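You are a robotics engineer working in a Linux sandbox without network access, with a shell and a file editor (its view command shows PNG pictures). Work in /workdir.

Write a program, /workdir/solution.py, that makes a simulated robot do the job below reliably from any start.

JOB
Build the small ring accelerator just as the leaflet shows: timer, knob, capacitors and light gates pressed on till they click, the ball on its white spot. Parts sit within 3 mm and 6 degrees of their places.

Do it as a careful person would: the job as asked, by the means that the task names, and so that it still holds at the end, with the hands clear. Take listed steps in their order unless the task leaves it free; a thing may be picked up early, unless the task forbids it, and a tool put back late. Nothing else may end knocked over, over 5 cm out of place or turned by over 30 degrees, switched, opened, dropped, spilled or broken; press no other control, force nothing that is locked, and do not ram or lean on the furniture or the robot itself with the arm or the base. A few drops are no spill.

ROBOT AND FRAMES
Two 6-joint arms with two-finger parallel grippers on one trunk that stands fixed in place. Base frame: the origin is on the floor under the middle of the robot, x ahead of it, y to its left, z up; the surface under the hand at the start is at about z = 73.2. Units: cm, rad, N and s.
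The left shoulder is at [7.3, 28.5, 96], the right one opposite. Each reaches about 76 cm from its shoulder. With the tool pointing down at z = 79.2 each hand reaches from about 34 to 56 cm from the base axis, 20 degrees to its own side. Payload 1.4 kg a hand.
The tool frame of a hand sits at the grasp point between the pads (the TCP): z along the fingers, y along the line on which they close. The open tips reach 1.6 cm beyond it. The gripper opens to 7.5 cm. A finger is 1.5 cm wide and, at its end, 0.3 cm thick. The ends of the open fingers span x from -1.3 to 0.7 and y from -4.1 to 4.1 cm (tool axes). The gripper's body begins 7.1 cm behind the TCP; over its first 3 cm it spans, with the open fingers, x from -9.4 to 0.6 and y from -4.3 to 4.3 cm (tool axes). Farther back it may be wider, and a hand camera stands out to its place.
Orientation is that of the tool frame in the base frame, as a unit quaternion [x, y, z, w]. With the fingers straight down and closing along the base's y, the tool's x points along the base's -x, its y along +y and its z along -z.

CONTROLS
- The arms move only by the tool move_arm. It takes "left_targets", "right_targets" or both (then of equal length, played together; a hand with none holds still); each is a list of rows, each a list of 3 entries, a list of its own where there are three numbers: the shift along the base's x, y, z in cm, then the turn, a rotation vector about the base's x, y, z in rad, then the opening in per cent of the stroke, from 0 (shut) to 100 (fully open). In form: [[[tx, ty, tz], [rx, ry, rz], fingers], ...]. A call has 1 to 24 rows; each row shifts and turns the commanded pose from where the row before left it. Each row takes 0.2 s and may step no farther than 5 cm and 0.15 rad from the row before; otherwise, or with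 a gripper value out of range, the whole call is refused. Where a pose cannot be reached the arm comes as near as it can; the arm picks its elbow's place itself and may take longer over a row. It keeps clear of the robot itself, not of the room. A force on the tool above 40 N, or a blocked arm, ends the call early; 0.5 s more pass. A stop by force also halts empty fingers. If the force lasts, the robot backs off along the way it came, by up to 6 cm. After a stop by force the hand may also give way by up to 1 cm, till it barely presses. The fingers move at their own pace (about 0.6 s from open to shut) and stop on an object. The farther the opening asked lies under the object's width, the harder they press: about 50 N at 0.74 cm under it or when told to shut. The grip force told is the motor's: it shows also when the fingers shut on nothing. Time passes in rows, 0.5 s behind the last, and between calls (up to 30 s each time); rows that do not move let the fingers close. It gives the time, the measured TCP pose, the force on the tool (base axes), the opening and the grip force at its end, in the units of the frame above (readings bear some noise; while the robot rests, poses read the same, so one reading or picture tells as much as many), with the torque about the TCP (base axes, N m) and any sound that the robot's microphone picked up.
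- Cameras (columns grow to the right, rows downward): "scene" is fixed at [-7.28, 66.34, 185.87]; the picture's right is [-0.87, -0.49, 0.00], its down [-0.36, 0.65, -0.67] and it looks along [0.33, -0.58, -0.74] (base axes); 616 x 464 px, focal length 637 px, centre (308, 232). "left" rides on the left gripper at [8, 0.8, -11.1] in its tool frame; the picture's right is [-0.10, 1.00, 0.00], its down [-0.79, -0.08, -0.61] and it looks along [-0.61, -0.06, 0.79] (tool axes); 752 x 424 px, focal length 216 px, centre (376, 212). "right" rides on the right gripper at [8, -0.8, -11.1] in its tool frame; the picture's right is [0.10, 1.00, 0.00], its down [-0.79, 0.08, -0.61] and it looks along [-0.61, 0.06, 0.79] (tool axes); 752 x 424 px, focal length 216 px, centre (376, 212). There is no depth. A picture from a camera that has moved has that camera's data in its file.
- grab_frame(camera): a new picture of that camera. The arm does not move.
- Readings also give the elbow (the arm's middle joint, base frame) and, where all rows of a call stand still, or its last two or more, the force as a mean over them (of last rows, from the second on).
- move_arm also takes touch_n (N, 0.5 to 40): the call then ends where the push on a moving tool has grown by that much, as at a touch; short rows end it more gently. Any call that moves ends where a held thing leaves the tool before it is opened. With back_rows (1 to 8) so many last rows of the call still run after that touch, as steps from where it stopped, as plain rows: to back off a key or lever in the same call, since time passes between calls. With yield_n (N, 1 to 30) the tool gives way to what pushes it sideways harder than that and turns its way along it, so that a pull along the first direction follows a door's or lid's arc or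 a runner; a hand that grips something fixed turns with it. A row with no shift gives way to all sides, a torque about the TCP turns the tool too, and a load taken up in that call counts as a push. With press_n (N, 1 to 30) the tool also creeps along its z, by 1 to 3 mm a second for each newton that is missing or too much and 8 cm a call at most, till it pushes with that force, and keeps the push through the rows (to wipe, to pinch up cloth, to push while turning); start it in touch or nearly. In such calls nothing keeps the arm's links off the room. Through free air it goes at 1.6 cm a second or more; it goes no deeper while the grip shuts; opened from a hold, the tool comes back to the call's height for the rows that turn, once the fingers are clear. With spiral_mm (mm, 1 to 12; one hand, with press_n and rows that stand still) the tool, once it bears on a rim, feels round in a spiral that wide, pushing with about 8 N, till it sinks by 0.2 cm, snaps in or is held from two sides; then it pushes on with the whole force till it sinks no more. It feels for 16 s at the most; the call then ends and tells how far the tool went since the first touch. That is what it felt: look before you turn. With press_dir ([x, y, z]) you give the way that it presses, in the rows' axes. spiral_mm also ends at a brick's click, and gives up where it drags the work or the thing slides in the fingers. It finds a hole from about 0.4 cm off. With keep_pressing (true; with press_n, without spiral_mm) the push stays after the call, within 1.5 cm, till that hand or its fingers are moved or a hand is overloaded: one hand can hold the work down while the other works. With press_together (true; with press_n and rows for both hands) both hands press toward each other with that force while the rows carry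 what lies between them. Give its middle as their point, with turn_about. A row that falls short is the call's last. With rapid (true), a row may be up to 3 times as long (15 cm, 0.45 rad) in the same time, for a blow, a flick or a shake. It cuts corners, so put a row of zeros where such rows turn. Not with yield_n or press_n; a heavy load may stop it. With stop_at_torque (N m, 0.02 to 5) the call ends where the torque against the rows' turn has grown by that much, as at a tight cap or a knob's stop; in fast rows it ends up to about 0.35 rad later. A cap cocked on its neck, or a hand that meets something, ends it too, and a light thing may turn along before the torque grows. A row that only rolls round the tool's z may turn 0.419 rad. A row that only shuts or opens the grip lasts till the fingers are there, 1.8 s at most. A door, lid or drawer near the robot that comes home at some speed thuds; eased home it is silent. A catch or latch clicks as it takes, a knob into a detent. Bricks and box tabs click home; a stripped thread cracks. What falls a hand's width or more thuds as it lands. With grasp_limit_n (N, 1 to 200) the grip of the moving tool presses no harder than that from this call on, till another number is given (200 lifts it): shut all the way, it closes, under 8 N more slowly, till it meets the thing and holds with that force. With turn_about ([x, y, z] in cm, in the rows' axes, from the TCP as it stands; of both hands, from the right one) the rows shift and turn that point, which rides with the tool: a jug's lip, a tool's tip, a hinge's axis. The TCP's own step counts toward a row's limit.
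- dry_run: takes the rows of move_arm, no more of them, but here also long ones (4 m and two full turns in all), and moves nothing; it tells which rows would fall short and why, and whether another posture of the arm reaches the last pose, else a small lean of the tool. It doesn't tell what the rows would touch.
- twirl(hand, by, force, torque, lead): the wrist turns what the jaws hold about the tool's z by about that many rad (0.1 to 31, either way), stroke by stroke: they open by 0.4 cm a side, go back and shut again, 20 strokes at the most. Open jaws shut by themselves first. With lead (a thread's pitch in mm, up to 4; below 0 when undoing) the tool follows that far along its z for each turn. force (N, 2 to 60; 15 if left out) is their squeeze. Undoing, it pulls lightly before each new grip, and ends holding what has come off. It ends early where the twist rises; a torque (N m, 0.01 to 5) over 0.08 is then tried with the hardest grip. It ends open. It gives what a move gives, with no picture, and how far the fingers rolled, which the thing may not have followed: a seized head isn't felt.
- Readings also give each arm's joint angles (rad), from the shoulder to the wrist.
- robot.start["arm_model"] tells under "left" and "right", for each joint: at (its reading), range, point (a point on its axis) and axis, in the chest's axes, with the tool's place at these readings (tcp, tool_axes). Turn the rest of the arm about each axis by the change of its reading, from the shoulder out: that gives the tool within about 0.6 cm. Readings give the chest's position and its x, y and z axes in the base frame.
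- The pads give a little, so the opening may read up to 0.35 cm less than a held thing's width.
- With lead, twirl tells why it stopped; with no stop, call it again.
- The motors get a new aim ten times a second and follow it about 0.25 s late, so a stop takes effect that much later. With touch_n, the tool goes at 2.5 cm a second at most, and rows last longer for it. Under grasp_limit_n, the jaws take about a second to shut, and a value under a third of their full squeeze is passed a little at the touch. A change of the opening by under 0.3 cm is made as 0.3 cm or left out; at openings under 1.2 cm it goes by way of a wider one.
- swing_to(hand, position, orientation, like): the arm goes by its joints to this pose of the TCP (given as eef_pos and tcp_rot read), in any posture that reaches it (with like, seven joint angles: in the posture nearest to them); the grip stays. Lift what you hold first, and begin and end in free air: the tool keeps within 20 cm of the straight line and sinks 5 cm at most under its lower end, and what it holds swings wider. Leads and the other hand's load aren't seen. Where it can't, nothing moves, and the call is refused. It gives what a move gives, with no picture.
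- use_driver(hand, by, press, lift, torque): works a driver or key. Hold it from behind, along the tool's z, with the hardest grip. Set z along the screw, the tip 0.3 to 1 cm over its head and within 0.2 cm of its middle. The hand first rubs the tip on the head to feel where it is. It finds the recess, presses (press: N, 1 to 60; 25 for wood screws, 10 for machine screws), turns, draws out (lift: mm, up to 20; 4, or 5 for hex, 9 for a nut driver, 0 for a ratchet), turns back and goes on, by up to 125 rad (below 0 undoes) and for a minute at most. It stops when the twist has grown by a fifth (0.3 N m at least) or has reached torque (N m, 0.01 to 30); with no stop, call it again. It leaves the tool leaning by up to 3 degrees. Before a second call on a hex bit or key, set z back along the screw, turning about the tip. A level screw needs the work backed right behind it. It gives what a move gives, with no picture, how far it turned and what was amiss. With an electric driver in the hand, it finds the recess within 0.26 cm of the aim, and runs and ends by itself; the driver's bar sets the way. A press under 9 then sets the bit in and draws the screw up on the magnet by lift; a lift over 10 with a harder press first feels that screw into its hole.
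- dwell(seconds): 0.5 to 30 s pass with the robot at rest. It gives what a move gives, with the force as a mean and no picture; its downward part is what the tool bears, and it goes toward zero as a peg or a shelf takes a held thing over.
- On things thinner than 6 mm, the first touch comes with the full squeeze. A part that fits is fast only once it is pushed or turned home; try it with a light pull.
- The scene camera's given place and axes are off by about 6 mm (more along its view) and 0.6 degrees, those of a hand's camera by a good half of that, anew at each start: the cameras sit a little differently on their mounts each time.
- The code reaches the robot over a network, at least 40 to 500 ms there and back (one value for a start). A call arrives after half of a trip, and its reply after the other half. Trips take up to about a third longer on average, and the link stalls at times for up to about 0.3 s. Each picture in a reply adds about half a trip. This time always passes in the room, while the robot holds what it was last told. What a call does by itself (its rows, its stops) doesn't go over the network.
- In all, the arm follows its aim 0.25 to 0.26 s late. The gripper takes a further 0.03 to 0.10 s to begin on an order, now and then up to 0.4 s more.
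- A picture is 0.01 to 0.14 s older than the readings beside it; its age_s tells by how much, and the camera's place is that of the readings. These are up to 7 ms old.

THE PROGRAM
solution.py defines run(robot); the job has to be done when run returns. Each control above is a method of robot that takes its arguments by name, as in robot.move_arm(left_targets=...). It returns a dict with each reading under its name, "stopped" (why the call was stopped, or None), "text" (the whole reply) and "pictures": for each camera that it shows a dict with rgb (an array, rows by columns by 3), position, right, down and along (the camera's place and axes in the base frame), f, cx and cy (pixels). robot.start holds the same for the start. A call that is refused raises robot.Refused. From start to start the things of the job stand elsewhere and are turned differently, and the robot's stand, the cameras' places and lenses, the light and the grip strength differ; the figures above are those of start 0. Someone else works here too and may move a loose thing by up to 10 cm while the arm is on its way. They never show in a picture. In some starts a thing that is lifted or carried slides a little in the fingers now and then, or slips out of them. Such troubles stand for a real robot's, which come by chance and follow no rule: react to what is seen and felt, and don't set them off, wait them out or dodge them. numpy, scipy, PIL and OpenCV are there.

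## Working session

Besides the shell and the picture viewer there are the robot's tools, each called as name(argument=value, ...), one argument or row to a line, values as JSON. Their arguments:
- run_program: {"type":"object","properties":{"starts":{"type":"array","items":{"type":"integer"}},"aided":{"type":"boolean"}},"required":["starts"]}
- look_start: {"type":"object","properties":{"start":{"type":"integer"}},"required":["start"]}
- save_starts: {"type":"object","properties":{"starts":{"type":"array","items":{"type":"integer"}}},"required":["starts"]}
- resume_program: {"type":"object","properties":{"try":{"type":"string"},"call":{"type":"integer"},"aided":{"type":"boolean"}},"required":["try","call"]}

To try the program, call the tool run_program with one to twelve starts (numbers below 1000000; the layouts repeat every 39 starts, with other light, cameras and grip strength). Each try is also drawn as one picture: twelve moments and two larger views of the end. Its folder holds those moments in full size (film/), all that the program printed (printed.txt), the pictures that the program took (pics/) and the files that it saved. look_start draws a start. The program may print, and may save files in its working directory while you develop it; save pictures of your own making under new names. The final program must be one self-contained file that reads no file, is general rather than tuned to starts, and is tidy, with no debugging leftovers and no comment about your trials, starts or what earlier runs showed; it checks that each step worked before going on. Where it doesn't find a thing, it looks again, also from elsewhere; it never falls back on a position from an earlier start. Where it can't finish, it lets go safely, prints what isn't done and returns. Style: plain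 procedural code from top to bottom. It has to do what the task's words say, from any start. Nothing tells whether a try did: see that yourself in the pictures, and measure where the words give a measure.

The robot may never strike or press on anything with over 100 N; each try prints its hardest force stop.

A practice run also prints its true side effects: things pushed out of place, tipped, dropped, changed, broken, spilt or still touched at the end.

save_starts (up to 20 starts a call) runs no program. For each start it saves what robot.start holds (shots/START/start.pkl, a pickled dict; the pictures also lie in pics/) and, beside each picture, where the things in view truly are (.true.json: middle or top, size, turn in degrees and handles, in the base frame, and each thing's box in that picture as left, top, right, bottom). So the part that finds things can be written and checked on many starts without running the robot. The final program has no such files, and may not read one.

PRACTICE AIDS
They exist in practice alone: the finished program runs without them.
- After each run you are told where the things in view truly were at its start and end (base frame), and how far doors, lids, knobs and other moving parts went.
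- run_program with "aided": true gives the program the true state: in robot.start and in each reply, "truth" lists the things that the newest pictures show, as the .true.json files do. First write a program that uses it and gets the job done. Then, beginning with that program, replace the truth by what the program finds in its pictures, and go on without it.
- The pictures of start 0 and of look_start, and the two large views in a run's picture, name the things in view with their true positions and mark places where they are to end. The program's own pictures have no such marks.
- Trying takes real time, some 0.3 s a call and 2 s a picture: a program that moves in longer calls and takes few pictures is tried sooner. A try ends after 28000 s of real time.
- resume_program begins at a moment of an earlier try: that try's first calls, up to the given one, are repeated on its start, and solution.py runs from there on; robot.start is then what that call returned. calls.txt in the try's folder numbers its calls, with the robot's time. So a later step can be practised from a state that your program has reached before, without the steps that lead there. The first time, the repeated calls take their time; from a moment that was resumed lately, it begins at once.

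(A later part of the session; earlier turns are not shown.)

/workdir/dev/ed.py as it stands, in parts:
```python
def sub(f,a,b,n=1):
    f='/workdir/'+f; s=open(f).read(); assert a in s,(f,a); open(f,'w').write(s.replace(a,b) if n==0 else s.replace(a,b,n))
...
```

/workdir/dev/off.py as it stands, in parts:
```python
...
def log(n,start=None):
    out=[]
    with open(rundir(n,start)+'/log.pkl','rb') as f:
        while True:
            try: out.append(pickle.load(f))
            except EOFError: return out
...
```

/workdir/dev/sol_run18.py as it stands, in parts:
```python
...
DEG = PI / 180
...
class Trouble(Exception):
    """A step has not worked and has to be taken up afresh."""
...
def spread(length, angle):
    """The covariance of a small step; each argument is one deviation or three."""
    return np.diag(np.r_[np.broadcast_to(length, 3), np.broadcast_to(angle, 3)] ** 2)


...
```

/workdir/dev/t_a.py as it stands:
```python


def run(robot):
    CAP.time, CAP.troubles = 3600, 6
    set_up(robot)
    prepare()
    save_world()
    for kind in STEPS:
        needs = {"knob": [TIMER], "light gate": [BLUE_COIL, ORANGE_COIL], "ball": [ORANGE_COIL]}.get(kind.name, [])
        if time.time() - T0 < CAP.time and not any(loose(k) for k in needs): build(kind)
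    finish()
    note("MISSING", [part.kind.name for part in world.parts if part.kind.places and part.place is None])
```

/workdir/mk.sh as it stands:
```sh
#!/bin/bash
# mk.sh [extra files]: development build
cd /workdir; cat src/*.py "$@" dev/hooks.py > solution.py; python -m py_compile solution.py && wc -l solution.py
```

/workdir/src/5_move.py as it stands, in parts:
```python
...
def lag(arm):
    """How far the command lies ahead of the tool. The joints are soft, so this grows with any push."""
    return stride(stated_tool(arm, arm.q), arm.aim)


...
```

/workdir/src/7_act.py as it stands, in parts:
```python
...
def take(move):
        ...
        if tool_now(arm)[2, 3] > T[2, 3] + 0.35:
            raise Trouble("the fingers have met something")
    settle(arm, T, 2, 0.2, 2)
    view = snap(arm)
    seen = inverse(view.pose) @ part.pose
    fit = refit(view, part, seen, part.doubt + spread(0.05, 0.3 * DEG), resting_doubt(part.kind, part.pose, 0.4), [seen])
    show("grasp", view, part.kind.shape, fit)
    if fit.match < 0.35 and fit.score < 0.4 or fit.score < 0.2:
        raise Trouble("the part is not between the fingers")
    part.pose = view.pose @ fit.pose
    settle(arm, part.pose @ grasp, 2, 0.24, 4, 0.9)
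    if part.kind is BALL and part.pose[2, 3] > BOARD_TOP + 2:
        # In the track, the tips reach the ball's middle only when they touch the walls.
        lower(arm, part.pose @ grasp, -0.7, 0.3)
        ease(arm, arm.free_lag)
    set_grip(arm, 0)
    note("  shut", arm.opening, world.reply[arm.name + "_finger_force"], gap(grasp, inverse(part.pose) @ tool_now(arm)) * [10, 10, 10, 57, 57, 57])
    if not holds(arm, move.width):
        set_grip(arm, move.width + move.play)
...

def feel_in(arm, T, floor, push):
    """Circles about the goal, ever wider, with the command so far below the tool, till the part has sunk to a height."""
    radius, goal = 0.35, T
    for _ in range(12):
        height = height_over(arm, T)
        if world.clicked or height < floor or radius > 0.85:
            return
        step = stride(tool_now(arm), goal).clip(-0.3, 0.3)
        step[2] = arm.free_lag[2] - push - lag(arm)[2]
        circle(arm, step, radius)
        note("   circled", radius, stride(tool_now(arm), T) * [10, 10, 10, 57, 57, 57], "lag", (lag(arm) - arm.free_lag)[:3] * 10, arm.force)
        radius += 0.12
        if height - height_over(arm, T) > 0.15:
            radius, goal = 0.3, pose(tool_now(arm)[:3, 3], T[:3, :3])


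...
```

```bash
cd /workdir && cat src/4_find.py
```

```text
# ---------------------------------------------------------------- finding things by colour
# A colour is three ranges: of log(red / green), of log(blue / green) and of log brightness,
# after the picture has been balanced on the mat.

MAT_COLOUR = np.array([68, 90, 77]) / 255
COLOURS = {"mat": ((-0.55, -0.15), (-0.35, -0.04), (-2.4, 0)), "lime": ((-2, -0.55), (-2, -0.25), (-2, 1)),
           "blue": ((-2, -0.2), (0.24, 2), (-3, 1)), "purple": ((0.08, 1), (0.22, 2), (-3, 1)),
           "red": ((0.5, 3), (-0.46, 0.3), (-3, 1)), "orange": ((0.38, 1.1), (-3, -0.42), (-3, 1)),
           "yellow": ((-0.12, 0.34), (-3, -0.66), (-3, 1)), "grey": ((-0.2, 0.04), (0.02, 0.25), (-2.2, -0.3)),
           "dark": ((-0.15, 0.28), (-0.13, 0.25), (-5, -1.3)), "pale": ((-0.13, 0.075), (-0.08, 0.09), (-0.95, 1)),
           "table": ((0.07, 0.3), (-0.27, -0.06), (-1.2, 1))}
DULL = ("grey", "dark", "pale")


def colour_mask(view, colour, shadow=0.0):
    """The pixels of a colour, which may lie in a shadow so deep."""
    if view.shades is None:
        logs = np.log(cv2.GaussianBlur(view.light, (0, 0), 0.6) + 0.002) / 2.2
        red, green, blue = np.moveaxis(logs, 2, 0)
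        mat = (abs(green - red - 0.3) < 0.15) & (abs(green - blue - 0.17) < 0.12)
        if mat.sum() > 6000:
            view.arm.balance = (np.log(MAT_COLOUR) - np.median(logs[mat][::7], 0)).astype(np.float32)
        logs += view.arm.balance
        view.shades = np.dstack([logs[..., 0] - logs[..., 1], logs[..., 2] - logs[..., 1], logs.max(2)])
    low, high = np.transpose(COLOURS[colour])
    return cv2.inRange(view.shades, low - [0, 0, shadow], high) > 0


def seen_share(views, colour, unseen=0.0):
    """For each cell of the table, the share of the views that show this colour there."""
    maps = [ground_map(view, colour_mask(view, colour).astype(np.uint8), MAT_TOP) for view in views]
    hits, looks = sum(found * shown.astype(int) for found, shown in maps), sum(shown.astype(int) for _, shown in maps)
    return np.where(looks, hits / np.maximum(looks, 1), unseen).astype(np.float32)


def find_mat(views):
    """Finds the mat, calibrates on its edges, and gives its front, back, right and left limit."""
    size = [round(2 * half / CELL) | 1 for half in MAT_HALF]
    cover = cv2.blur(seen_share(views, "mat", 0.5), size, borderType=cv2.BORDER_CONSTANT)
    at = np.unravel_index(cover.argmax(), cover.shape)
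    world.state[MAT.slot] = GROUND_X[at], GROUND_Y[at], 0
    if sum(track_mat(view, screens_of(view, [])) for view in views) < 3:
        raise Trouble("the mat is not to be found")
    for view in views:
        view.pose = camera_at(view.arm, view.q)
    return [middle + side * half for middle, half in zip(world.state[MAT.slot], MAT_HALF) for side in (-1, 1)]


def find_fixtures(views):
    """The foot of the leaflet and the middles of the spools on either side of it."""
    behind = (GROUND_X > world.mat[1] - 2) & (GROUND_X < world.mat[1] + 24)
    white, table = seen_share(views, "pale"), seen_share(views, "table")

    def foot(x, y):
        face, before = (x > 0) & (x < 3) & (abs(y) < 21), (x < 0) & (x > -3) & (abs(y) < 21)
        return balanced(face, before | ((x > -1) & (x < 2) & (abs(abs(y) - 22.5) < 1.5)))

    _, leaflet = best_place(white, foot, np.arange(-16, 17, 2) * DEG, behind & (GROUND_X < world.mat[1] + 14))
    spools = []
    for side in (-1, 1):
        beside = behind & (side * (GROUND_Y - leaflet[1, 3]) > 28) & (GROUND_X > world.mat[1] + 9)
        beside &= (GROUND_Y > world.mat[2]) & (GROUND_Y < world.mat[3] + 5)
        spools.append(best_place(1 - table.clip(0, 0.5) * 2, lambda x, y: balanced(
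            (x < 2) & (np.hypot(x, y) < 10), (x < 2) & (abs(np.hypot(x, y) - 11.5) < 1.5)), [0], beside)[1])
    return leaflet, spools


def on_mat(x, y, margin=0.0):
    x0, y0, yaw = world.state[MAT.slot]
    x, y = x - x0, y - y0
    return (abs(x + yaw * y) < MAT_HALF[0] - margin) & (abs(y - yaw * x) < MAT_HALF[1] - margin)


def on_board(x, y, margin=0.0):
    return (abs(carry(inverse(board_pose()), [(x, y, 0)])[0, :2]) + margin < BOARD_HALF).all()


def ground_height(x, y):
    """The height of what lies under a part: the board with what is built on it, the mat or the bare table."""
    if on_board(x, y):
        return np.median(heights_of(world.built, board_pose(), *np.meshgrid(x + np.linspace(-0.4, 0.4, 3), y + np.linspace(-0.4, 0.4, 3))).clip(BOARD_TOP))
    return MAT_TOP if on_mat(x, y, -0.5) else MAT_TOP - MAT_THICKNESS


def middle_of(kind, T):
    return carry(T, [kind.middle])[..., 0, :]


def resting_doubt(kind, T, length):
    """What is known of a part that lies about near this pose, as a covariance in its own frame."""
    x, y, z = middle_of(kind, T)
    if on_board(x, y, -0.8 * kind.radius):
        height, tilt = 0.7, 12 * DEG
    elif on_mat(x, y, -kind.radius) and not on_mat(x, y, kind.radius):
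        height, tilt = 0.2, 4 * DEG
    else:
        height, tilt = 0.15, 0.8 * DEG
    return restated(spread((length, length, height), (tilt, tilt, 15 * DEG)), inverse(T) @ shift(x, y, z))


def silhouette(view, kind, T):
    """Where a part with pose T in the camera's frame shows its colour and where it does not, and their corner."""
    pixels = project(view, carry(T, np.concatenate(kind.shape.solids))).clip(-200, view.size + 200)
    rim = int(np.clip(0.45 * view.focal / middle_of(kind, T)[2], 3, 7))
    corner = np.floor(pixels.min(0)).astype(int) - rim - 1
    size = np.ceil(pixels.max(0)).astype(int) + rim + 2 - corner
    mask = convex_mask(view, kind.shape.solids, T, np.zeros(size[::-1], np.uint8), 1, corner)
    mask[(grown(mask, rim) > 0) & (mask == 0)] = 2
    for patch, normal in kind.shape.patches:
        if normal is None or (T[:3, :3] @ normal) @ carry(T, patch)[0] < 0:
            convex_mask(view, [patch], T, mask, 0 if normal is None else 2, corner)
    return (mask == 1).astype(np.float32), (mask == 2).astype(np.float32), corner


def evidence_of(view, colour, unknown, shadow=0.0):
    """1 where the picture shows the colour, 0 where it does not, and in between where it cannot tell."""
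    return np.where(unknown, 0.45, colour_mask(view, colour, shadow)).astype(np.float32)


def likeness(view, kind, T, evidence, reach):
    """How well a part's silhouette fits the colour when it may slide by some pixels, and by which it slides."""
    if middle_of(kind, T)[2] < 4:
        return 0.0, np.zeros(2)
    body, rim, corner = silhouette(view, kind, T)
    window = cv2.warpAffine(evidence, np.c_[np.eye(2), reach - corner].astype(float), np.add(body.shape[::-1], 2 * reach).tolist(),
                            flags=cv2.INTER_NEAREST, borderValue=0.45)
    extra = cv2.matchTemplate((window == 1).astype(np.float32), rim, cv2.TM_CCORR)
    scores = cv2.matchTemplate(window, body, cv2.TM_CCORR) / (body.sum() + extra + 1)
    return float(scores.max()), np.array(np.unravel_index(scores.argmax(), scores.shape))[::-1] - reach


def point_under(view, pixel, z):
    ray = view.pose[:3, :3] @ np.r_[(pixel - view.centre) / view.focal, 1]
    return view.pose[:3, 3] + ray * (z - view.pose[2, 3]) / min(ray[2], -1e-3)


def slid(view, kind, T, pixels):
    """The pose, moved along the table so that it shows so many pixels away."""
    middle = middle_of(kind, T)
    there = point_under(view, project(view, carry(inverse(view.pose), [middle]))[0] + pixels, middle[2])
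    return shift(*(there - middle)) @ T


def colour_candidates(view, kind, evidence, edges, reach):
    """Where the part's colour ends, across each sample of its silhouette."""
    body, rim, corner = silhouette(view, kind, edges.pose)
    near = edges.pixels[:, None] - corner + np.array([[-2], [2]]) * edges.normals[:, None]
    inward = pixels_at(body, near) * pixels_at(rim, near)[:, ::-1]
    steps = np.arange(-reach - 3, reach + 3.01)
    profile = pixels_at(evidence, edges.pixels[:, None] + steps[:, None] * edges.normals[:, None])
    fall = (profile[:, :-4] + profile[:, 1:-3] - profile[:, 3:-1] - profile[:, 4:]) / 2
    return peaks((inward[:, :1] - inward[:, 1:]) * fall - 0.6, steps[2:-2], 2.0)


def lamp_vote(view, kind, T):
    """1 if the red lamp of a light gate shows where this pose has it, -1 if it ought to but does not."""
    lamp = carry(T, [(0, 0, 2.85)])[0]
    pixel = project(view, lamp)
    if kind is not GATE or unit(lamp) @ T[:3, 2] > -0.15 or not inside(view, pixel, 4):
        return 0
    u, v = pixel.round().astype(int)
    red, blue, _ = np.moveaxis(view.shades[v - 2:v + 3, u - 2:u + 3], 2, 0)
    return 0 if gripper_mask(view)[v, u] else 1 if (red + blue.clip(None, 0)).max() > 0.25 else -1


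def fit_finely(view, kind, T, doubt, evidence, screens, search, start=None):
    """Fits a part's edges, and adds the covariance, how well the colour matches, and the merit on the whole."""
    fit = fit_edges(view, kind.shape, T, doubt, screens, search, start, blur=0.4)
    fit.doubt = np.linalg.inv(np.linalg.inv(doubt) + fit.information)
    fit.match = likeness(view, kind, fit.pose, evidence, 1)[0]
    fit.merit = fit.match + 0.4 * fit.score + 0.06 * lamp_vote(view, kind, fit.pose)
    return fit


def fit_part(view, kind, T, doubt, evidence, screens, start=None):
    """Fits a part near pose T in the camera's frame: roughly by its colour, then finely by its edges."""
    scale = view.focal / max(middle_of(kind, T)[2], 5)
    search = [(int(reach * scale) + 3, reach * scale / 2 + 1) for reach in (0.9, 0.4)]
    rough = fit_edges(view, kind.shape, T, doubt, (), search, start, partial(colour_candidates, view, kind, evidence), 0.5)
    return fit_finely(view, kind, T, doubt, evidence, screens, NARROW, rough.pose)


def fit_resting(view, kind, T, evidence, screens):
    """Fits a part that lies about near pose T."""
    fit = fit_part(view, kind, inverse(view.pose) @ T, resting_doubt(kind, T, 1.0), evidence, screens)
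    fit.pose = view.pose @ fit.pose
    return fit


def search_part(view, kind, evidence, pixel, reach, screens, any_rest):
    """The best of all ways in which a part may lie near a pixel."""
    back, found = inverse(view.pose), []
    for rests in (kind.rests[:kind.usual_rests], kind.rests[kind.usual_rests:] if any_rest else []):
        tries = []
        for rest in rests:
            x, y, _ = point_under(view, pixel, MAT_TOP + middle_of(kind, rest)[2])
            yaws = np.arange(0, 360 / (len(kind.twins) if abs(rest[2, 2]) > 0.9 else 1), 15) * DEG
            poses = shift(x, y, ground_height(x, y)) @ turn("z", yaws) @ rest
            matches, slides = zip(*(likeness(view, kind, back @ T, evidence, reach) for T in poses))
            best = matches >= np.maximum(np.roll(matches, 1), np.roll(matches, -1)).clip(0.35)
            tries += [(matches[k], slid(view, kind, poses[k], slides[k])) for k in np.flatnonzero(best)]
        fits = [fit_resting(view, kind, T, evidence, screens) for _, T in sorted(tries, key=lambda t: -t[0])[:5]]
        for fit in fits:
            fit.merit -= 0.05 * bool(found)
        found += fits
        if found and max(fit.match for fit in found) > 0.8:
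            break
    return max(found, key=lambda fit: fit.merit, default=None)


def surroundings(view, part=None, built=True):
    """The kinds of the parts other than this one, each with its pose in the camera's frame."""
    poses = [board_pose() @ other.place if built and other.place is not None else
             tool_at(view.arm, view.q) @ view.arm.in_hand if other is view.arm.load else other.pose for other in world.parts]
    return [(other.kind, inverse(view.pose) @ T) for other, T in zip(world.parts, poses) if other is not part and T is not None]


def screens_of(view, parts):
    """The gripper, the board and these parts, as shapes with poses in the camera's frame."""
    return [gripper_screen(view), (BARE_BOARD, inverse(view.pose) @ board_pose())] + [(kind.shape, T) for kind, T in parts]


def covered(view, parts, colour=None, before=np.inf):
    """The pixels hidden by the gripper, and by fittings and parts that may have this colour or lie nearer than a distance."""
    mask = np.zeros(view.size[::-1], np.uint8)
    things = [(BARE_BOARD.solids[1:], colour in DULL, inverse(view.pose) @ board_pose())]
    for solids, alike, T in things + [(kind.shape.solids, kind.colour == colour, T) for kind, T in parts]:
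        convex_mask(view, [solid for solid in solids if alike or norm(carry(T, solid).mean(0)) < before], T, mask)
    return (grown(mask, 2) > 0) | gripper_mask(view)


def setting(view, part, T, shadow=0.0):
    """For a part near pose T in the camera's frame: the evidence of its colour, and the screens that may hide it."""
    kind, middle = part.kind, middle_of(part.kind, T)
    near = [(other, at) for other, at in surroundings(view, part)
            if norm(np.cross(middle_of(other, at), unit(middle))) < other.radius + 2 * kind.radius + 1]
    # Areas of its colour that are much larger than the part are a background, against which it does not show.
    size = int(2.6 * kind.radius * view.focal / max(middle[2], 5)) | 1
    background = cv2.morphologyEx(colour_mask(view, kind.colour).astype(np.uint8), cv2.MORPH_OPEN, np.ones((size, size))) > 0
    return evidence_of(view, kind.colour, covered(view, near, kind.colour, norm(middle)) | background, shadow), screens_of(view, near)


def refit(view, part, T, tight, wide, starts):
    """Fits a part within a tight covariance of pose T in the camera's frame, unless it has clearly shifted."""
    kind, (evidence, screens) = part.kind, setting(view, part, T, 0.5)
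    kept = fit_finely(view, kind, T, tight, evidence, screens, MEDIUM[1:])
    fits = [fit_finely(view, kind, T, wide, evidence, screens, MEDIUM[1:], start) for start in starts]
    fits += [fit_part(view, kind, T, wide, evidence, screens, start) for start in starts[::3]]
    in_view = max(kept.support, 1e-3) / max(kept.score, 1e-3)

    def merit(fit):
        step = gap(T, fit.pose)
        return 0.7 * fit.match + min(fit.support / in_view, 1) + (0.15 if fit is kept else -0.02 * step @ np.linalg.solve(wide, step))

    best = max([kept, *fits], key=merit)
    best.shifted = best is not kept
    note("   refit", kept.match, kept.score, gap(T, kept.pose) * [10, 10, 10, 57, 57, 57], "free", max(map(merit, fits)) - merit(kept), gap(T, max(fits, key=merit).pose) * [10, 10, 10, 57, 57, 57])
    return best


def search_track(view, ball):
    """Takes over the ball's pose if the view shows it anywhere in the track; gives that pose on the board."""
    board = track_board(view, screens_of(view, surroundings(view, built=False))[2:])
    if board is None:
        return None
    others = surroundings(view, ball)
    poses, screens = board.pose @ TRACK_LINE, screens_of(view, others)
    tops = carry(poses, [(0, 0, 0.35)])[:, 0]
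    free = (tops[:, 2] > 4) & (tops[:, 2] < 28) & inside(view, project(view, tops), 10)
    for screen, at in screens:
        free &= ~hidden(screen, inverse(at)[:3, 3], carry(inverse(at), tops), 0.05)
    evidence = (colour_mask(view, BALL.colour) & ~covered(view, others, BALL.colour, 0)).astype(np.float32)
    matches = np.array([likeness(view, BALL, T, evidence, 1)[0] if seen else 0 for T, seen in zip(poses, free)])
    best = np.flatnonzero(matches >= np.maximum(np.roll(matches, 1), np.roll(matches, -1)).clip(0.25))
    fits = [fit_finely(view, BALL, T, spread((0.3, 0.06, 0.04), 0.01), evidence, screens, NARROW) for T in poses[best]]
    for fit, place in zip(fits, TRACK_LINE[best]):
        # Gleams on the grey track look much like the ball; near its spot the track is orange.
        fit.score += 0.12 * (norm((place - BALL.places[0])[:2, 3]) < 1.3)
    fit = max(fits, key=lambda fit: fit.score + 0.3 * fit.match, default=None)
    note("  in track", fit and (round(fit.match, 2), round(float(fit.score), 2), (inverse(board.pose) @ fit.pose)[:3, 3]))
    if fit is None or fit.match < 0.3 or fit.score < 0.65:
        return None
    show("track", view, BALL.shape, fit)
    ball.pose, ball.doubt = view.pose @ fit.pose, fit.doubt
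    return inverse(board.pose) @ fit.pose


def may_lie_at(x, y):
    """Whether a part can lie there, on the table before or between the fixtures."""
    front, back, right, left = world.mat
    cell = ((np.array([x, y]) - RELIEF_CORNER) / GRAIN).astype(int).clip(0, np.subtract(RELIEF_SIZE, 1))
    return front - 3 < x < back + 20 and right - 3.5 < y < left + 6 + 0.4 * (x - front) and (world.fixed[tuple(cell)] < 77 or x < back)


def in_sight(eye, spot, heights=None):
    """Whether the fixtures, or all things in a relief, leave the view from the eye to a spot free."""
    return headroom(world.fixed if heights is None else heights, np.linspace(eye, spot + 3 * unit(eye - spot), 30, axis=-2)) > 0


def sightings(view, kind, steepness):
    """Parts of a kind that the view shows apart from the known ones, at no flatter an angle than this."""
    # A part that has been dropped may lie on others, and is looked for where its colour stands out from theirs.
    plain = [BLUE_COIL, ORANGE_COIL] + [CURVE, TIMER, CAPACITOR] * (kind is CLIP) if kind.name in world.upset and kind in (CLIP, GATE, BALL) else []
    evidence = evidence_of(view, kind.colour, covered(view, [known for known in surroundings(view) if known[0] not in plain]))
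    _, _, boxes, centres = cv2.connectedComponentsWithStats(
        cv2.morphologyEx((evidence == 1).astype(np.uint8), cv2.MORPH_CLOSE, np.ones((3, 3))))
    found = []
    for (_, _, width, height, area), centre in zip(boxes[1:], centres[1:]):
        spot = point_under(view, centre, MAT_TOP + 1)
        sight = spot - view.pose[:3, 3]
        scale = view.focal / (sight @ view.pose[:3, 2])
        if -unit(sight)[2] < steepness or scale < 9 * steepness - 1.5 or not may_lie_at(*spot[:2]):
            continue
        size = kind.radius * scale
        if 0.25 < area / size ** 2 < 12 and in_sight(view.pose[:3, 3], spot):
            reach = int(0.3 * size + abs(max(width, height) / 2 - 0.8 * size)) + 2
            fit = search_part(view, kind, evidence, centre, reach, [gripper_screen(view)], kind.name in world.upset)
            if fit and fit.match > 0.5 and fit.score > 0.3:
                show("seen_" + kind.colour, view, kind.shape, Record(pose=inverse(view.pose) @ fit.pose, score=fit.match))
                found.append(fit)
    return found


def shows(view, spot):
    seen = carry(inverse(view.pose), [spot])[0]
    pixel = project(view, seen)
    return (seen[2] > 4 and inside(view, pixel, 15) and not gripper_mask(view)[tuple(pixel[::-1].astype(int))]
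            and in_sight(view.pose[:3, 3], spot))


def agreement(views, kind, T):
    """How well the three best views bear out that a part lies there."""
    ranked = []
    for view in views:
        if shows(view, middle_of(kind, T)):
            ranked.append((norm(middle_of(kind, T) - view.pose[:3, 3]) ** 2 / (view.pose[2, 3] - MAT_TOP), view))
    matches = [likeness(view, kind, inverse(view.pose) @ T, evidence_of(view, kind.colour, gripper_mask(view)), 3)[0]
               for _, view in sorted(ranked, key=lambda pair: pair[0])[:3]]
    return np.mean(matches + matches[:1]) if matches else 0.0


def swap_ends(capacitor):
    flip = shift(z=3.4) @ turn("x", PI)
    capacitor.pose, capacitor.doubt = capacitor.pose @ flip, restated(capacitor.doubt, flip)


def note_print(view, part):
    """Weighs which end of a capacitor bears the print, which is its top, and turns its pose to suit."""
    T, red = inverse(view.pose) @ part.pose, colour_mask(view, "red")
    x, y = (grid.ravel() for grid in np.meshgrid(np.linspace(-0.55, 0.55, 9), np.linspace(-1.3, 1.3, 19)))
    for z, side in ((3.4, 1), (0, -1)):
        points = carry(T, np.c_[x, y, np.full(len(x), z)])
        pixels = project(view, points)
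        facing = -side * unit(points.mean(0)) @ T[:3, 2]
        if facing > 0.3 and points[:, 2].min() > 3 and inside(view, pixels).all():
            u, v = pixels.round().astype(int).T
            if not covered(view, surroundings(view, part), "red", norm(points.mean(0)))[v, u].any():
                part.top_known += side * np.clip((0.85 - red[v, u].mean()) / 0.15, -1, 1) * (facing * view.focal / points[0, 2] / 10) ** 2
    if part.top_known < 0:
        part.top_known *= -1
        swap_ends(part)


def lost_parts():
    return [part for part in world.parts if part.pose is None and part.place is None and all(arm.load is not part for arm in world.arms)]


def collect(views, kind):
    """Gives poses to those parts of a kind that have none, as far as the views show them."""
    for steepness, least in ((0.8, 0.72), (0.62, 0.68), (0.62, 0.55), (0.4, 0.55)):
        for view in views:
            missing = [part for part in lost_parts() if part.kind is kind]
            if not missing:
                return
            fits = sightings(view, kind, steepness)
            for fit in fits:
                fit.match = agreement(views, kind, fit.pose)
                note("seen", kind.name, middle_of(kind, fit.pose), round(fit.merit, 2), round(fit.match, 2))
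            for part, fit in zip(missing, sorted((fit for fit in fits if fit.match > least), key=lambda fit: -fit.match)):
                if all(other.pose is None or norm(middle_of(other.kind, other.pose) - middle_of(kind, fit.pose)) > 1.5 for other in world.parts):
                    part.pose, part.doubt, part.top_known = fit.pose, fit.doubt, 0.0
                    if part.last is None or norm(middle_of(kind, fit.pose) - part.last) > 2:
                        part.blame = 0
                    note("found", kind.name, middle_of(kind, fit.pose), fit.match)
```

```bash
cd /workdir && dev/n.sh 19 44 52 75 | cut -c1-240; cat dev/m.sh dev/t.sh dev/n.sh dev/ed.py; cat dev/q.py
```

```text
[c53 p24] found light gate [67.6 -64.8 73.6] 0.6
[c53 p24] MOVE drag light gate right [67.6 -64.8 73.6] [0. 5. 0.] [0.5 -0.5 -0.5] [0.7 0.7 -0. ] [0.3 -3.8 -0.3 ]
[c56 p25] recheck green disc False 0.2 0.5 [-2.6 -0.9 0.4 -0.6 1.2 -1.3]
[c56 p25] recheck light gate False 0.7 0.6 [0.2 -1.0 1.1 0.1 -1.5 -0.5]
[c56 p25] recheck light gate True 0.7 0.7 [0.1 1.0 0.9 0.6 -1.2 0.8 ]
[c56 p25] settle [1.5 -3.1 0. -0.0 -0.6 -0.3]
[c57 p25] settle [-1.7 1.3 -6.9 0.2 0.6 0.0]
[c58 p25] lower [0.5 -1. -26.2 -0.0 -0.0 0.1] lag [0. 0. 0.] [-4.3 3.8 1.3]
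[c59 p25] lower [0.5 1.7 -21.2 0.0 0.0 0.2] lag [0.5 1.6 -1. ] [0.9 -1. -0.7]
[c60 p25] lower [-0.5 1.4 -16.0 0.1 0.0 -0.1] lag [0.0 3.1 -1.8 ] [1.7 -1.5 0.1]
[c61 p25] lower [-0.8 0.3 -11.4 0.2 0.1 -0.1] lag [-0.8 3.4 -3.2] [-0.6 0.5 0.1]
[c62 p25] lower [0.8 -0.2 -3.8 -0.1 -0.2 0.1] lag [0.0 3.2 -1.6 ] [-4.7 2.1 1.1]
[c63 p25] TEXT ['stopped in row 1 (right hand): the force on the tool passed its limit at 40 N (the readings are from after the stop); the commanded pose is now the measu
[c63 p25] TROUBLE the way down is stopped: stopped in row 1 (right hand): the force on the tool passed its limit at 40 N (the readings are from after the stop); the comma
[c66 p25] rise [2.4 -1.6 3.2 -0.5 -0.8 -0.0] lag [2.4 -1.5 8.2] [4.3 -2.8 -1.6]
[c67 p25] rise [0.4 -1.6 -9.7 -0.2 -0.5 -0.1] lag [2.9 -3.1 10.5] [4.9 -4.5 -1.5]
[c68 p25] rise [-0.3 1.0 -52.1 0.4 0.5 -0.0] lag [2.5 -2.1 5.2] [5. -3. -2.2]
[c68 p25] MOVE drag light gate right [67.6 -64.8 73.7] [0. 5. 0.] [0.5 -0.5 -0.5] [0.7 0.7 -0. ] [0.3 -3.8 -0.1]
[c71 p26] recheck green disc False 0.2 0.5 [-1.5 0.8 0.2 -0.7 0.8 -1.8]
[c71 p26] recheck light gate False 0.6 0.7 [0.7 1.8 -0.6 4.1 0.5 -0.4]
[c71 p26] recheck light gate True 0.7 0.6 [1.3 1.6 -1.1 1.5 2.0 0.3]
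[c71 p26] settle [0.2 2.8 -0. -0.0 0.3 0.2]
[c72 p26] lower [0.4 0.9 -33.0 0.0 0.0 -0.0] lag [0. 0. 0.] [3.4 -2.3 -2.1]
[c73 p26] lower [-0.4 -1.0 -29.6 0.0 0.0 -0.2] lag [-0.4 -1.1 -2.5] [-1.9 0. 0.2]
[c74 p26] lower [0.0 -0.0 -23.4 0.1 0.0 0.2] lag [-0.4 -1.1 -2.3] [2.4 -1.4 -0.6]
[c75 p26] lower [0.7 -1.1 -13.9 -0.4 -0.4 -0.2] lag [0.3 -2.2 1.1] [-1.2 1.6 0.7]
#!/bin/bash
# m.sh run start [from [to]]: the moves and troubles
cd /workdir/runs/$(printf %03d $1)_start$2
awk -v a=${3:-0} -v b=${4:-99999} '{c=$2; sub(/^c/,"",c); if ($1 !~ /^\[/ || (c+0>=a && c+0<=b)) print}' notes.txt | grep -E 'MOVE|TROUBLE|END|SLID|felt|held at|pressed|Error|MISSING' | sed -E 's/^\[[0-9]+s /[/; s/ +/ /g; s/\[ /[/g; s/ \]/]/g; s/(\.[0-9])[0-9]+/\1/g; s/(held at|felt|pressed|stuck)( True| False)? \[([^ ]+ [^ ]+ [^ ]+)[^]]*\].*/\1\2 [\3]/; s/(MOVE.*) \[[^]]*\]$/\1/; s/ 7[0-9]\.[0-9]?\]/]/g' | cut -c1-110
#!/bin/bash
# t.sh run starts... : one line per move, troubles in full
r=$1; shift
for s in "$@"; do echo "== $s"; cd /workdir/runs/$(printf %03d $r)_start$s
python - <<'PY'
import re
out=[]; 
for l in open('notes.txt'):
    m=re.match(r'\[(\d+)s c(\d+) p(\d+)\] +(.*)',l)
    if not m: out.append(l.strip()[:100]); continue
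    t,c,p,x=m.groups()
    if x.startswith('MOVE'):
        w=x.split(); k=re.match(r'MOVE (drag )?(.*?) (left|right)',x)
        name={'capacitor':'C','timer':'T','knob':'K','blue coil':'Bc','orange coil':'Oc','track curve':'V','lock clip':'L','light gate':'G','ball':'O'}.get(k.group(2),k.group(2))
        out.append(name+k.group(3)[0]+('~' if k.group(1) else '' if ' True ' in x else '>')+('*' if re.search(r' 2\.2 to',x) else '')+c)
    elif x.startswith('TROUBLE'): out.append(f'\n  [c{c} p{p} {x[8:]}]')
    elif x.startswith('felt'): out[-1]+='f'
    elif x.startswith('stuck'): out[-1]+='!'
    elif x.startswith('SLID'): out[-1]+='s'
    elif x.startswith(('MISSING','END','Trace')): out.append(x[:150])
    elif 'thud' in x: out[-1]+='(thud)'
print(' '.join(out))
PY
done
#!/bin/bash
# n.sh run start [from-call [to-call]] : notes without the noise
cd /workdir/runs/$(printf %03d $1)_start$2
awk -v a=${3:-0} -v b=${4:-99999} '{c=$2; sub(/^c/,"",c); if ($1 !~ /^\[/ || (c+0>=a && c+0<=b)) print}' notes.txt | grep -v -e "head pan" -e '\] seen' -e '\] learn' -e CHECKPOINT | sed -E 's/^\[[0-9]+s /[/; s/ +/ /g; s/\[ /[/g; s/(\.[0-9])[0-9]+/\1/g' | cut -c1-170
def sub(f,a,b,n=1):
    f='/workdir/'+f; s=open(f).read(); assert a in s,(f,a); open(f,'w').write(s.replace(a,b) if n==0 else s.replace(a,b,n))
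def between(f,a,b,new):
    """replace from the start of a up to (not including) b"""
    f='/workdir/'+f; s=open(f).read(); i=s.index(a); j=len(s) if b is None else s.index(b,i+1); open(f,'w').write(s[:i]+new+s[j:])
from off import *
import re
S.note=lambda *a:None
ims=[]
for s in (39,41,42,43,45,46,47,48):
    d=rundir(17,s); txt=open(d+'/notes.txt').read()
    p0=int(re.search(r'p(\d+)\] MOVE ball',txt).group(1)); L=log(17,s); pic=0
    for e in L:
        if e['call']!='grab_frame': continue
        pic+=1
        if pic!=p0: continue
        S.load_world(None,e['world']); c=e['args']['camera']; v=make_view(world.arms[c=='right'],decode(e['pictures'][c]))
        coil=[p for p in world.parts if p.kind is ORANGE_COIL][0]
        T=inverse(v.pose)@board_in(v)@coil.place
        f=refit(v,coil,T,spread(0.1,DEG),spread(0.5,8*DEG),[T])
        X,Y=np.meshgrid(np.arange(1.5,5.5,.02),np.arange(-1.6,1.6,.02))
        uv=project(v,carry(f.pose,np.dstack([X,Y,0*X+1.92])))
        im=cv2.remap(rgb8(v),uv.astype(np.float32),None,cv2.INTER_CUBIC)
        b=im[...,2].astype(float)/im[...,0]; m=(b>0.6)&(abs(Y)<.5)&(abs(X-3.6)<.7)
        print(s,X[m].mean().round(2),Y[m].mean().round(2),round(np.sqrt(m.sum()*.0004/PI),2))
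        im[:,100]=255; ims.append(im)
sheet(ims,4)
```

```bash
cd /workdir/dev && cat off.py && python - <<'E'
from off import *
L=log(19,44)
for i in range(59,68):
    e=L[i]
    print(i,e['call'],{k:(np.round(v[0][0],2).tolist(),np.round(v[0][1],3).tolist(),len(v)) if 'targets' in k else v for k,v in e['args'].items()})
    print('   ',e['right_eef_pos'],e['right_ft_force'],e['right_joint angles'],e['right_opening'])
print(L[63]['text'])
E
cat ../runs/019_start44/printed.txt
```

```text
# offline access to logged tries
import sys, pickle, glob, os, numpy as np, cv2
sys.path.insert(0,'/workdir')
import solution as S
from solution import *
S.SHOW.on=False
def rundir(n,start=None): return sorted(glob.glob(f'/workdir/runs/{n:03d}_start{"*" if start is None else start}'))[0]
def log(n,start=None):
    out=[]
    with open(rundir(n,start)+'/log.pkl','rb') as f:
        while True:
            try: out.append(pickle.load(f))
            except EOFError: return out
def decode(p): return {**p,'rgb':cv2.imdecode(p['rgb'],1)}
def boot(L):
    st=dict(L[0]); st['pictures']={c:decode(p) for c,p in st['pictures'].items()}
    set_up(Record(start=st))
def views(L,final=True,only=None):
    """picture number -> view"""
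    out={}; n=0; last=[e for e in L if 'state' in e][-1]['state']
    for i,e in enumerate(L[1:],1):
        if e['call']!='grab_frame':
            read_arms(e); continue
        n+=1; c=e['args']['camera']
        if c=='scene' or (only and n not in only): continue
        world.state=(last if final else e['state']).copy()
        v=make_view(world.arms[c=='right'],decode(e['pictures'][c])); v.truth=e.get('truth'); v.n=n; v.call=i; v.state=world.state; out[n]=v
    return out
def rgb8(v): return (v.light.clip(0,1)**(1/2.2)*255).astype(np.uint8)
def sheet(ims,n,path='/workdir/v/a.png'):
    H=max(i.shape[0] for i in ims);W=max(i.shape[1] for i in ims)
    ims=[np.pad(i,((0,H-i.shape[0]),(0,W-i.shape[1]),(0,0))) for i in ims]
    while len(ims)%n: ims.append(ims[0]*0)
    cv2.imwrite(path,np.vstack([np.hstack(ims[i:i+n]) for i in range(0,len(ims),n)])[:,:,::-1])
def scat(x,y,lim,title='',c=None,n=300):
    im=np.full((n,n,3),255,np.uint8); P=lambda a,b:(int((a-lim[0])/(lim[1]-lim[0])*n),int(n-(b-lim[2])/(lim[3]-lim[2])*n))
    cv2.line(im,P(lim[0],0),P(lim[1],0),(170,)*3); cv2.line(im,P(0,lim[2]),P(0,lim[3]),(170,)*3); cv2.line(im,P(-999,-999),P(999,999),(210,)*3); cv2.rectangle(im,(0,0),(n-1,n-1),(0,0,0))
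    for i,(a,b) in enumerate(zip(x,y)): cv2.circle(im,P(a,b),2,[(0,0,220),(220,0,0),(0,160,0),(0,0,0)][0 if c is None else int(c[i])],-1)
    cv2.putText(im,title,(4,14),0,.45,(0,0,0)); return im
59 move_arm {'right_targets': ([0.05, -0.11, -0.6], [-0.001, -0.002, 0.003], 1)}
    [67.43, -67.7, 76.97] [0.9, -1.0, -0.7] [-0.576, 1.433, 0.0, 0.745, -0.003, 1.723, 1.635] 0.0
60 move_arm {'right_targets': ([0.05, 0.16, -0.6], [0.0, 0.001, 0.004], 1)}
    [67.46, -67.72, 76.4] [1.7, -1.5, 0.1] [-0.576, 1.454, 0.0, 0.724, -0.005, 1.719, 1.63] 0.0
61 move_arm {'right_targets': ([-0.05, 0.14, -0.6], [0.002, 0.001, -0.002], 1)}
    [67.5, -67.57, 75.83] [-0.6, 0.5, 0.1] [-0.574, 1.464, 0.0, 0.724, -0.017, 1.721, 1.63] 0.0
62 move_arm {'right_targets': ([-0.09, 0.02, -0.6], [0.004, 0.002, -0.003], 1)}
    [67.31, -67.56, 75.11] [-4.7, 2.1, 1.1] [-0.574, 1.478, 0.0, 0.719, -0.016, 1.724, 1.635] 0.0
63 move_arm {'right_targets': ([0.08, -0.03, -0.6], [-0.003, -0.005, 0.002], 1)}
    [67.51, -67.77, 75.23] [-1.4, 0.8, -0.2] [-0.576, 1.489, 0.0, 0.712, -0.042, 1.723, 1.635] 0.0
64 dwell {'seconds': 0.5}
    [67.48, -67.8, 75.19] [-2.4, 0.9, 0.8] [-0.576, 1.489, 0.0, 0.712, -0.042, 1.723, 1.635] 0.0
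65 dwell {'seconds': 0.5}
    [67.48, -67.8, 75.19] [-2.6, 0.2, 1.1] [-0.576, 1.489, 0.0, 0.712, -0.042, 1.723, 1.635] 0.0
66 move_arm {'right_targets': ([0.0, 0.01, 0.5], [0.0, -0.0, -0.0], 1)}
    [67.25, -67.69, 74.9] [4.3, -2.8, -1.6] [-0.576, 1.484, 0.0, 0.721, -0.028, 1.723, 1.635] 0.0
67 move_arm {'right_targets': ([0.25, -0.14, 1.53], [-0.01, -0.015, -0.0], 1)}
    [67.5, -67.65, 76.2] [4.9, -4.5, -1.5] [-0.574, 1.454, 0.0, 0.735, -0.019, 1.724, 1.634] 0.0
time_s: 121.8
left_eef_pos: [24.64, 53.49, 104.89]
left_tcp_rot: [-0.426, 0.889, 0.074, 0.154]
left_ft_force: [1.1, 0.3, -0.6]
left_torque: [-0.01, 0.01, 0.02]
left_opening: 7.49
left_finger_force: 0.1
left_joint angles: [-0.901, -0.01, 0.0, 1.557, 1.255, 1.569, -0.007]
left_elbow: [7.09, 31.4, 122.41]
right_eef_pos: [67.51, -67.77, 75.23]
right_tcp_rot: [0.802, 0.362, 0.18, 0.44]
right_ft_force: [-1.4, 0.8, -0.2]
right_torque: [-0.06, -0.06, 0.02]
right_opening: 0.0
right_finger_force: 0.1
right_joint angles: [-0.576, 1.489, 0.0, 0.712, -0.042, 1.723, 1.635]
right_elbow: [29.71, -45.4, 98.2]
right joints allow a turn about the tool's z of: [0.349, -0.698]
chest position: [-0.0, 0.01, 95.99]
chest axes: [[1.0, 0.0, 0.0], [0.0, 1.0, 0.0], [0.0, 0.0, 1.0]]
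stops so far: 1, the hardest at 40 N
stopped in row 1 (right hand): the force on the tool passed its limit at 40 N (the readings are from after the stop); the commanded pose is now the measured one
```

```bash
cd /workdir/dev && cat > e1.py <<'E'
from ed import *
sub('src/7_act.py','''        raise Trouble("the part is not between the fingers")
    part.pose = view.pose @ fit.pose
''','''        if part.failures < 3:
            raise Trouble("the part does not show between the fingers")
        # Other parts may hide it from so low down; then it is left to the fingers to tell.
        fit = Record(pose=seen, doubt=part.doubt + spread(0.15, 2 * DEG))
    part.pose = view.pose @ fit.pose
''')
sub('src/7_act.py','def feel_in(arm, T, floor, push):','def feel_in(arm, T, floor, depth):')
sub('src/7_act.py','arm.free_lag[2] - push - lag(arm)[2]','arm.free_lag[2] - depth - lag(arm)[2]')
sub('dev/t_a.py','3600, 6','4500, 12')
E
python e1.py && cd .. && ./mk.sh dev/t_a.py
```

```text
2607 solution.py
```

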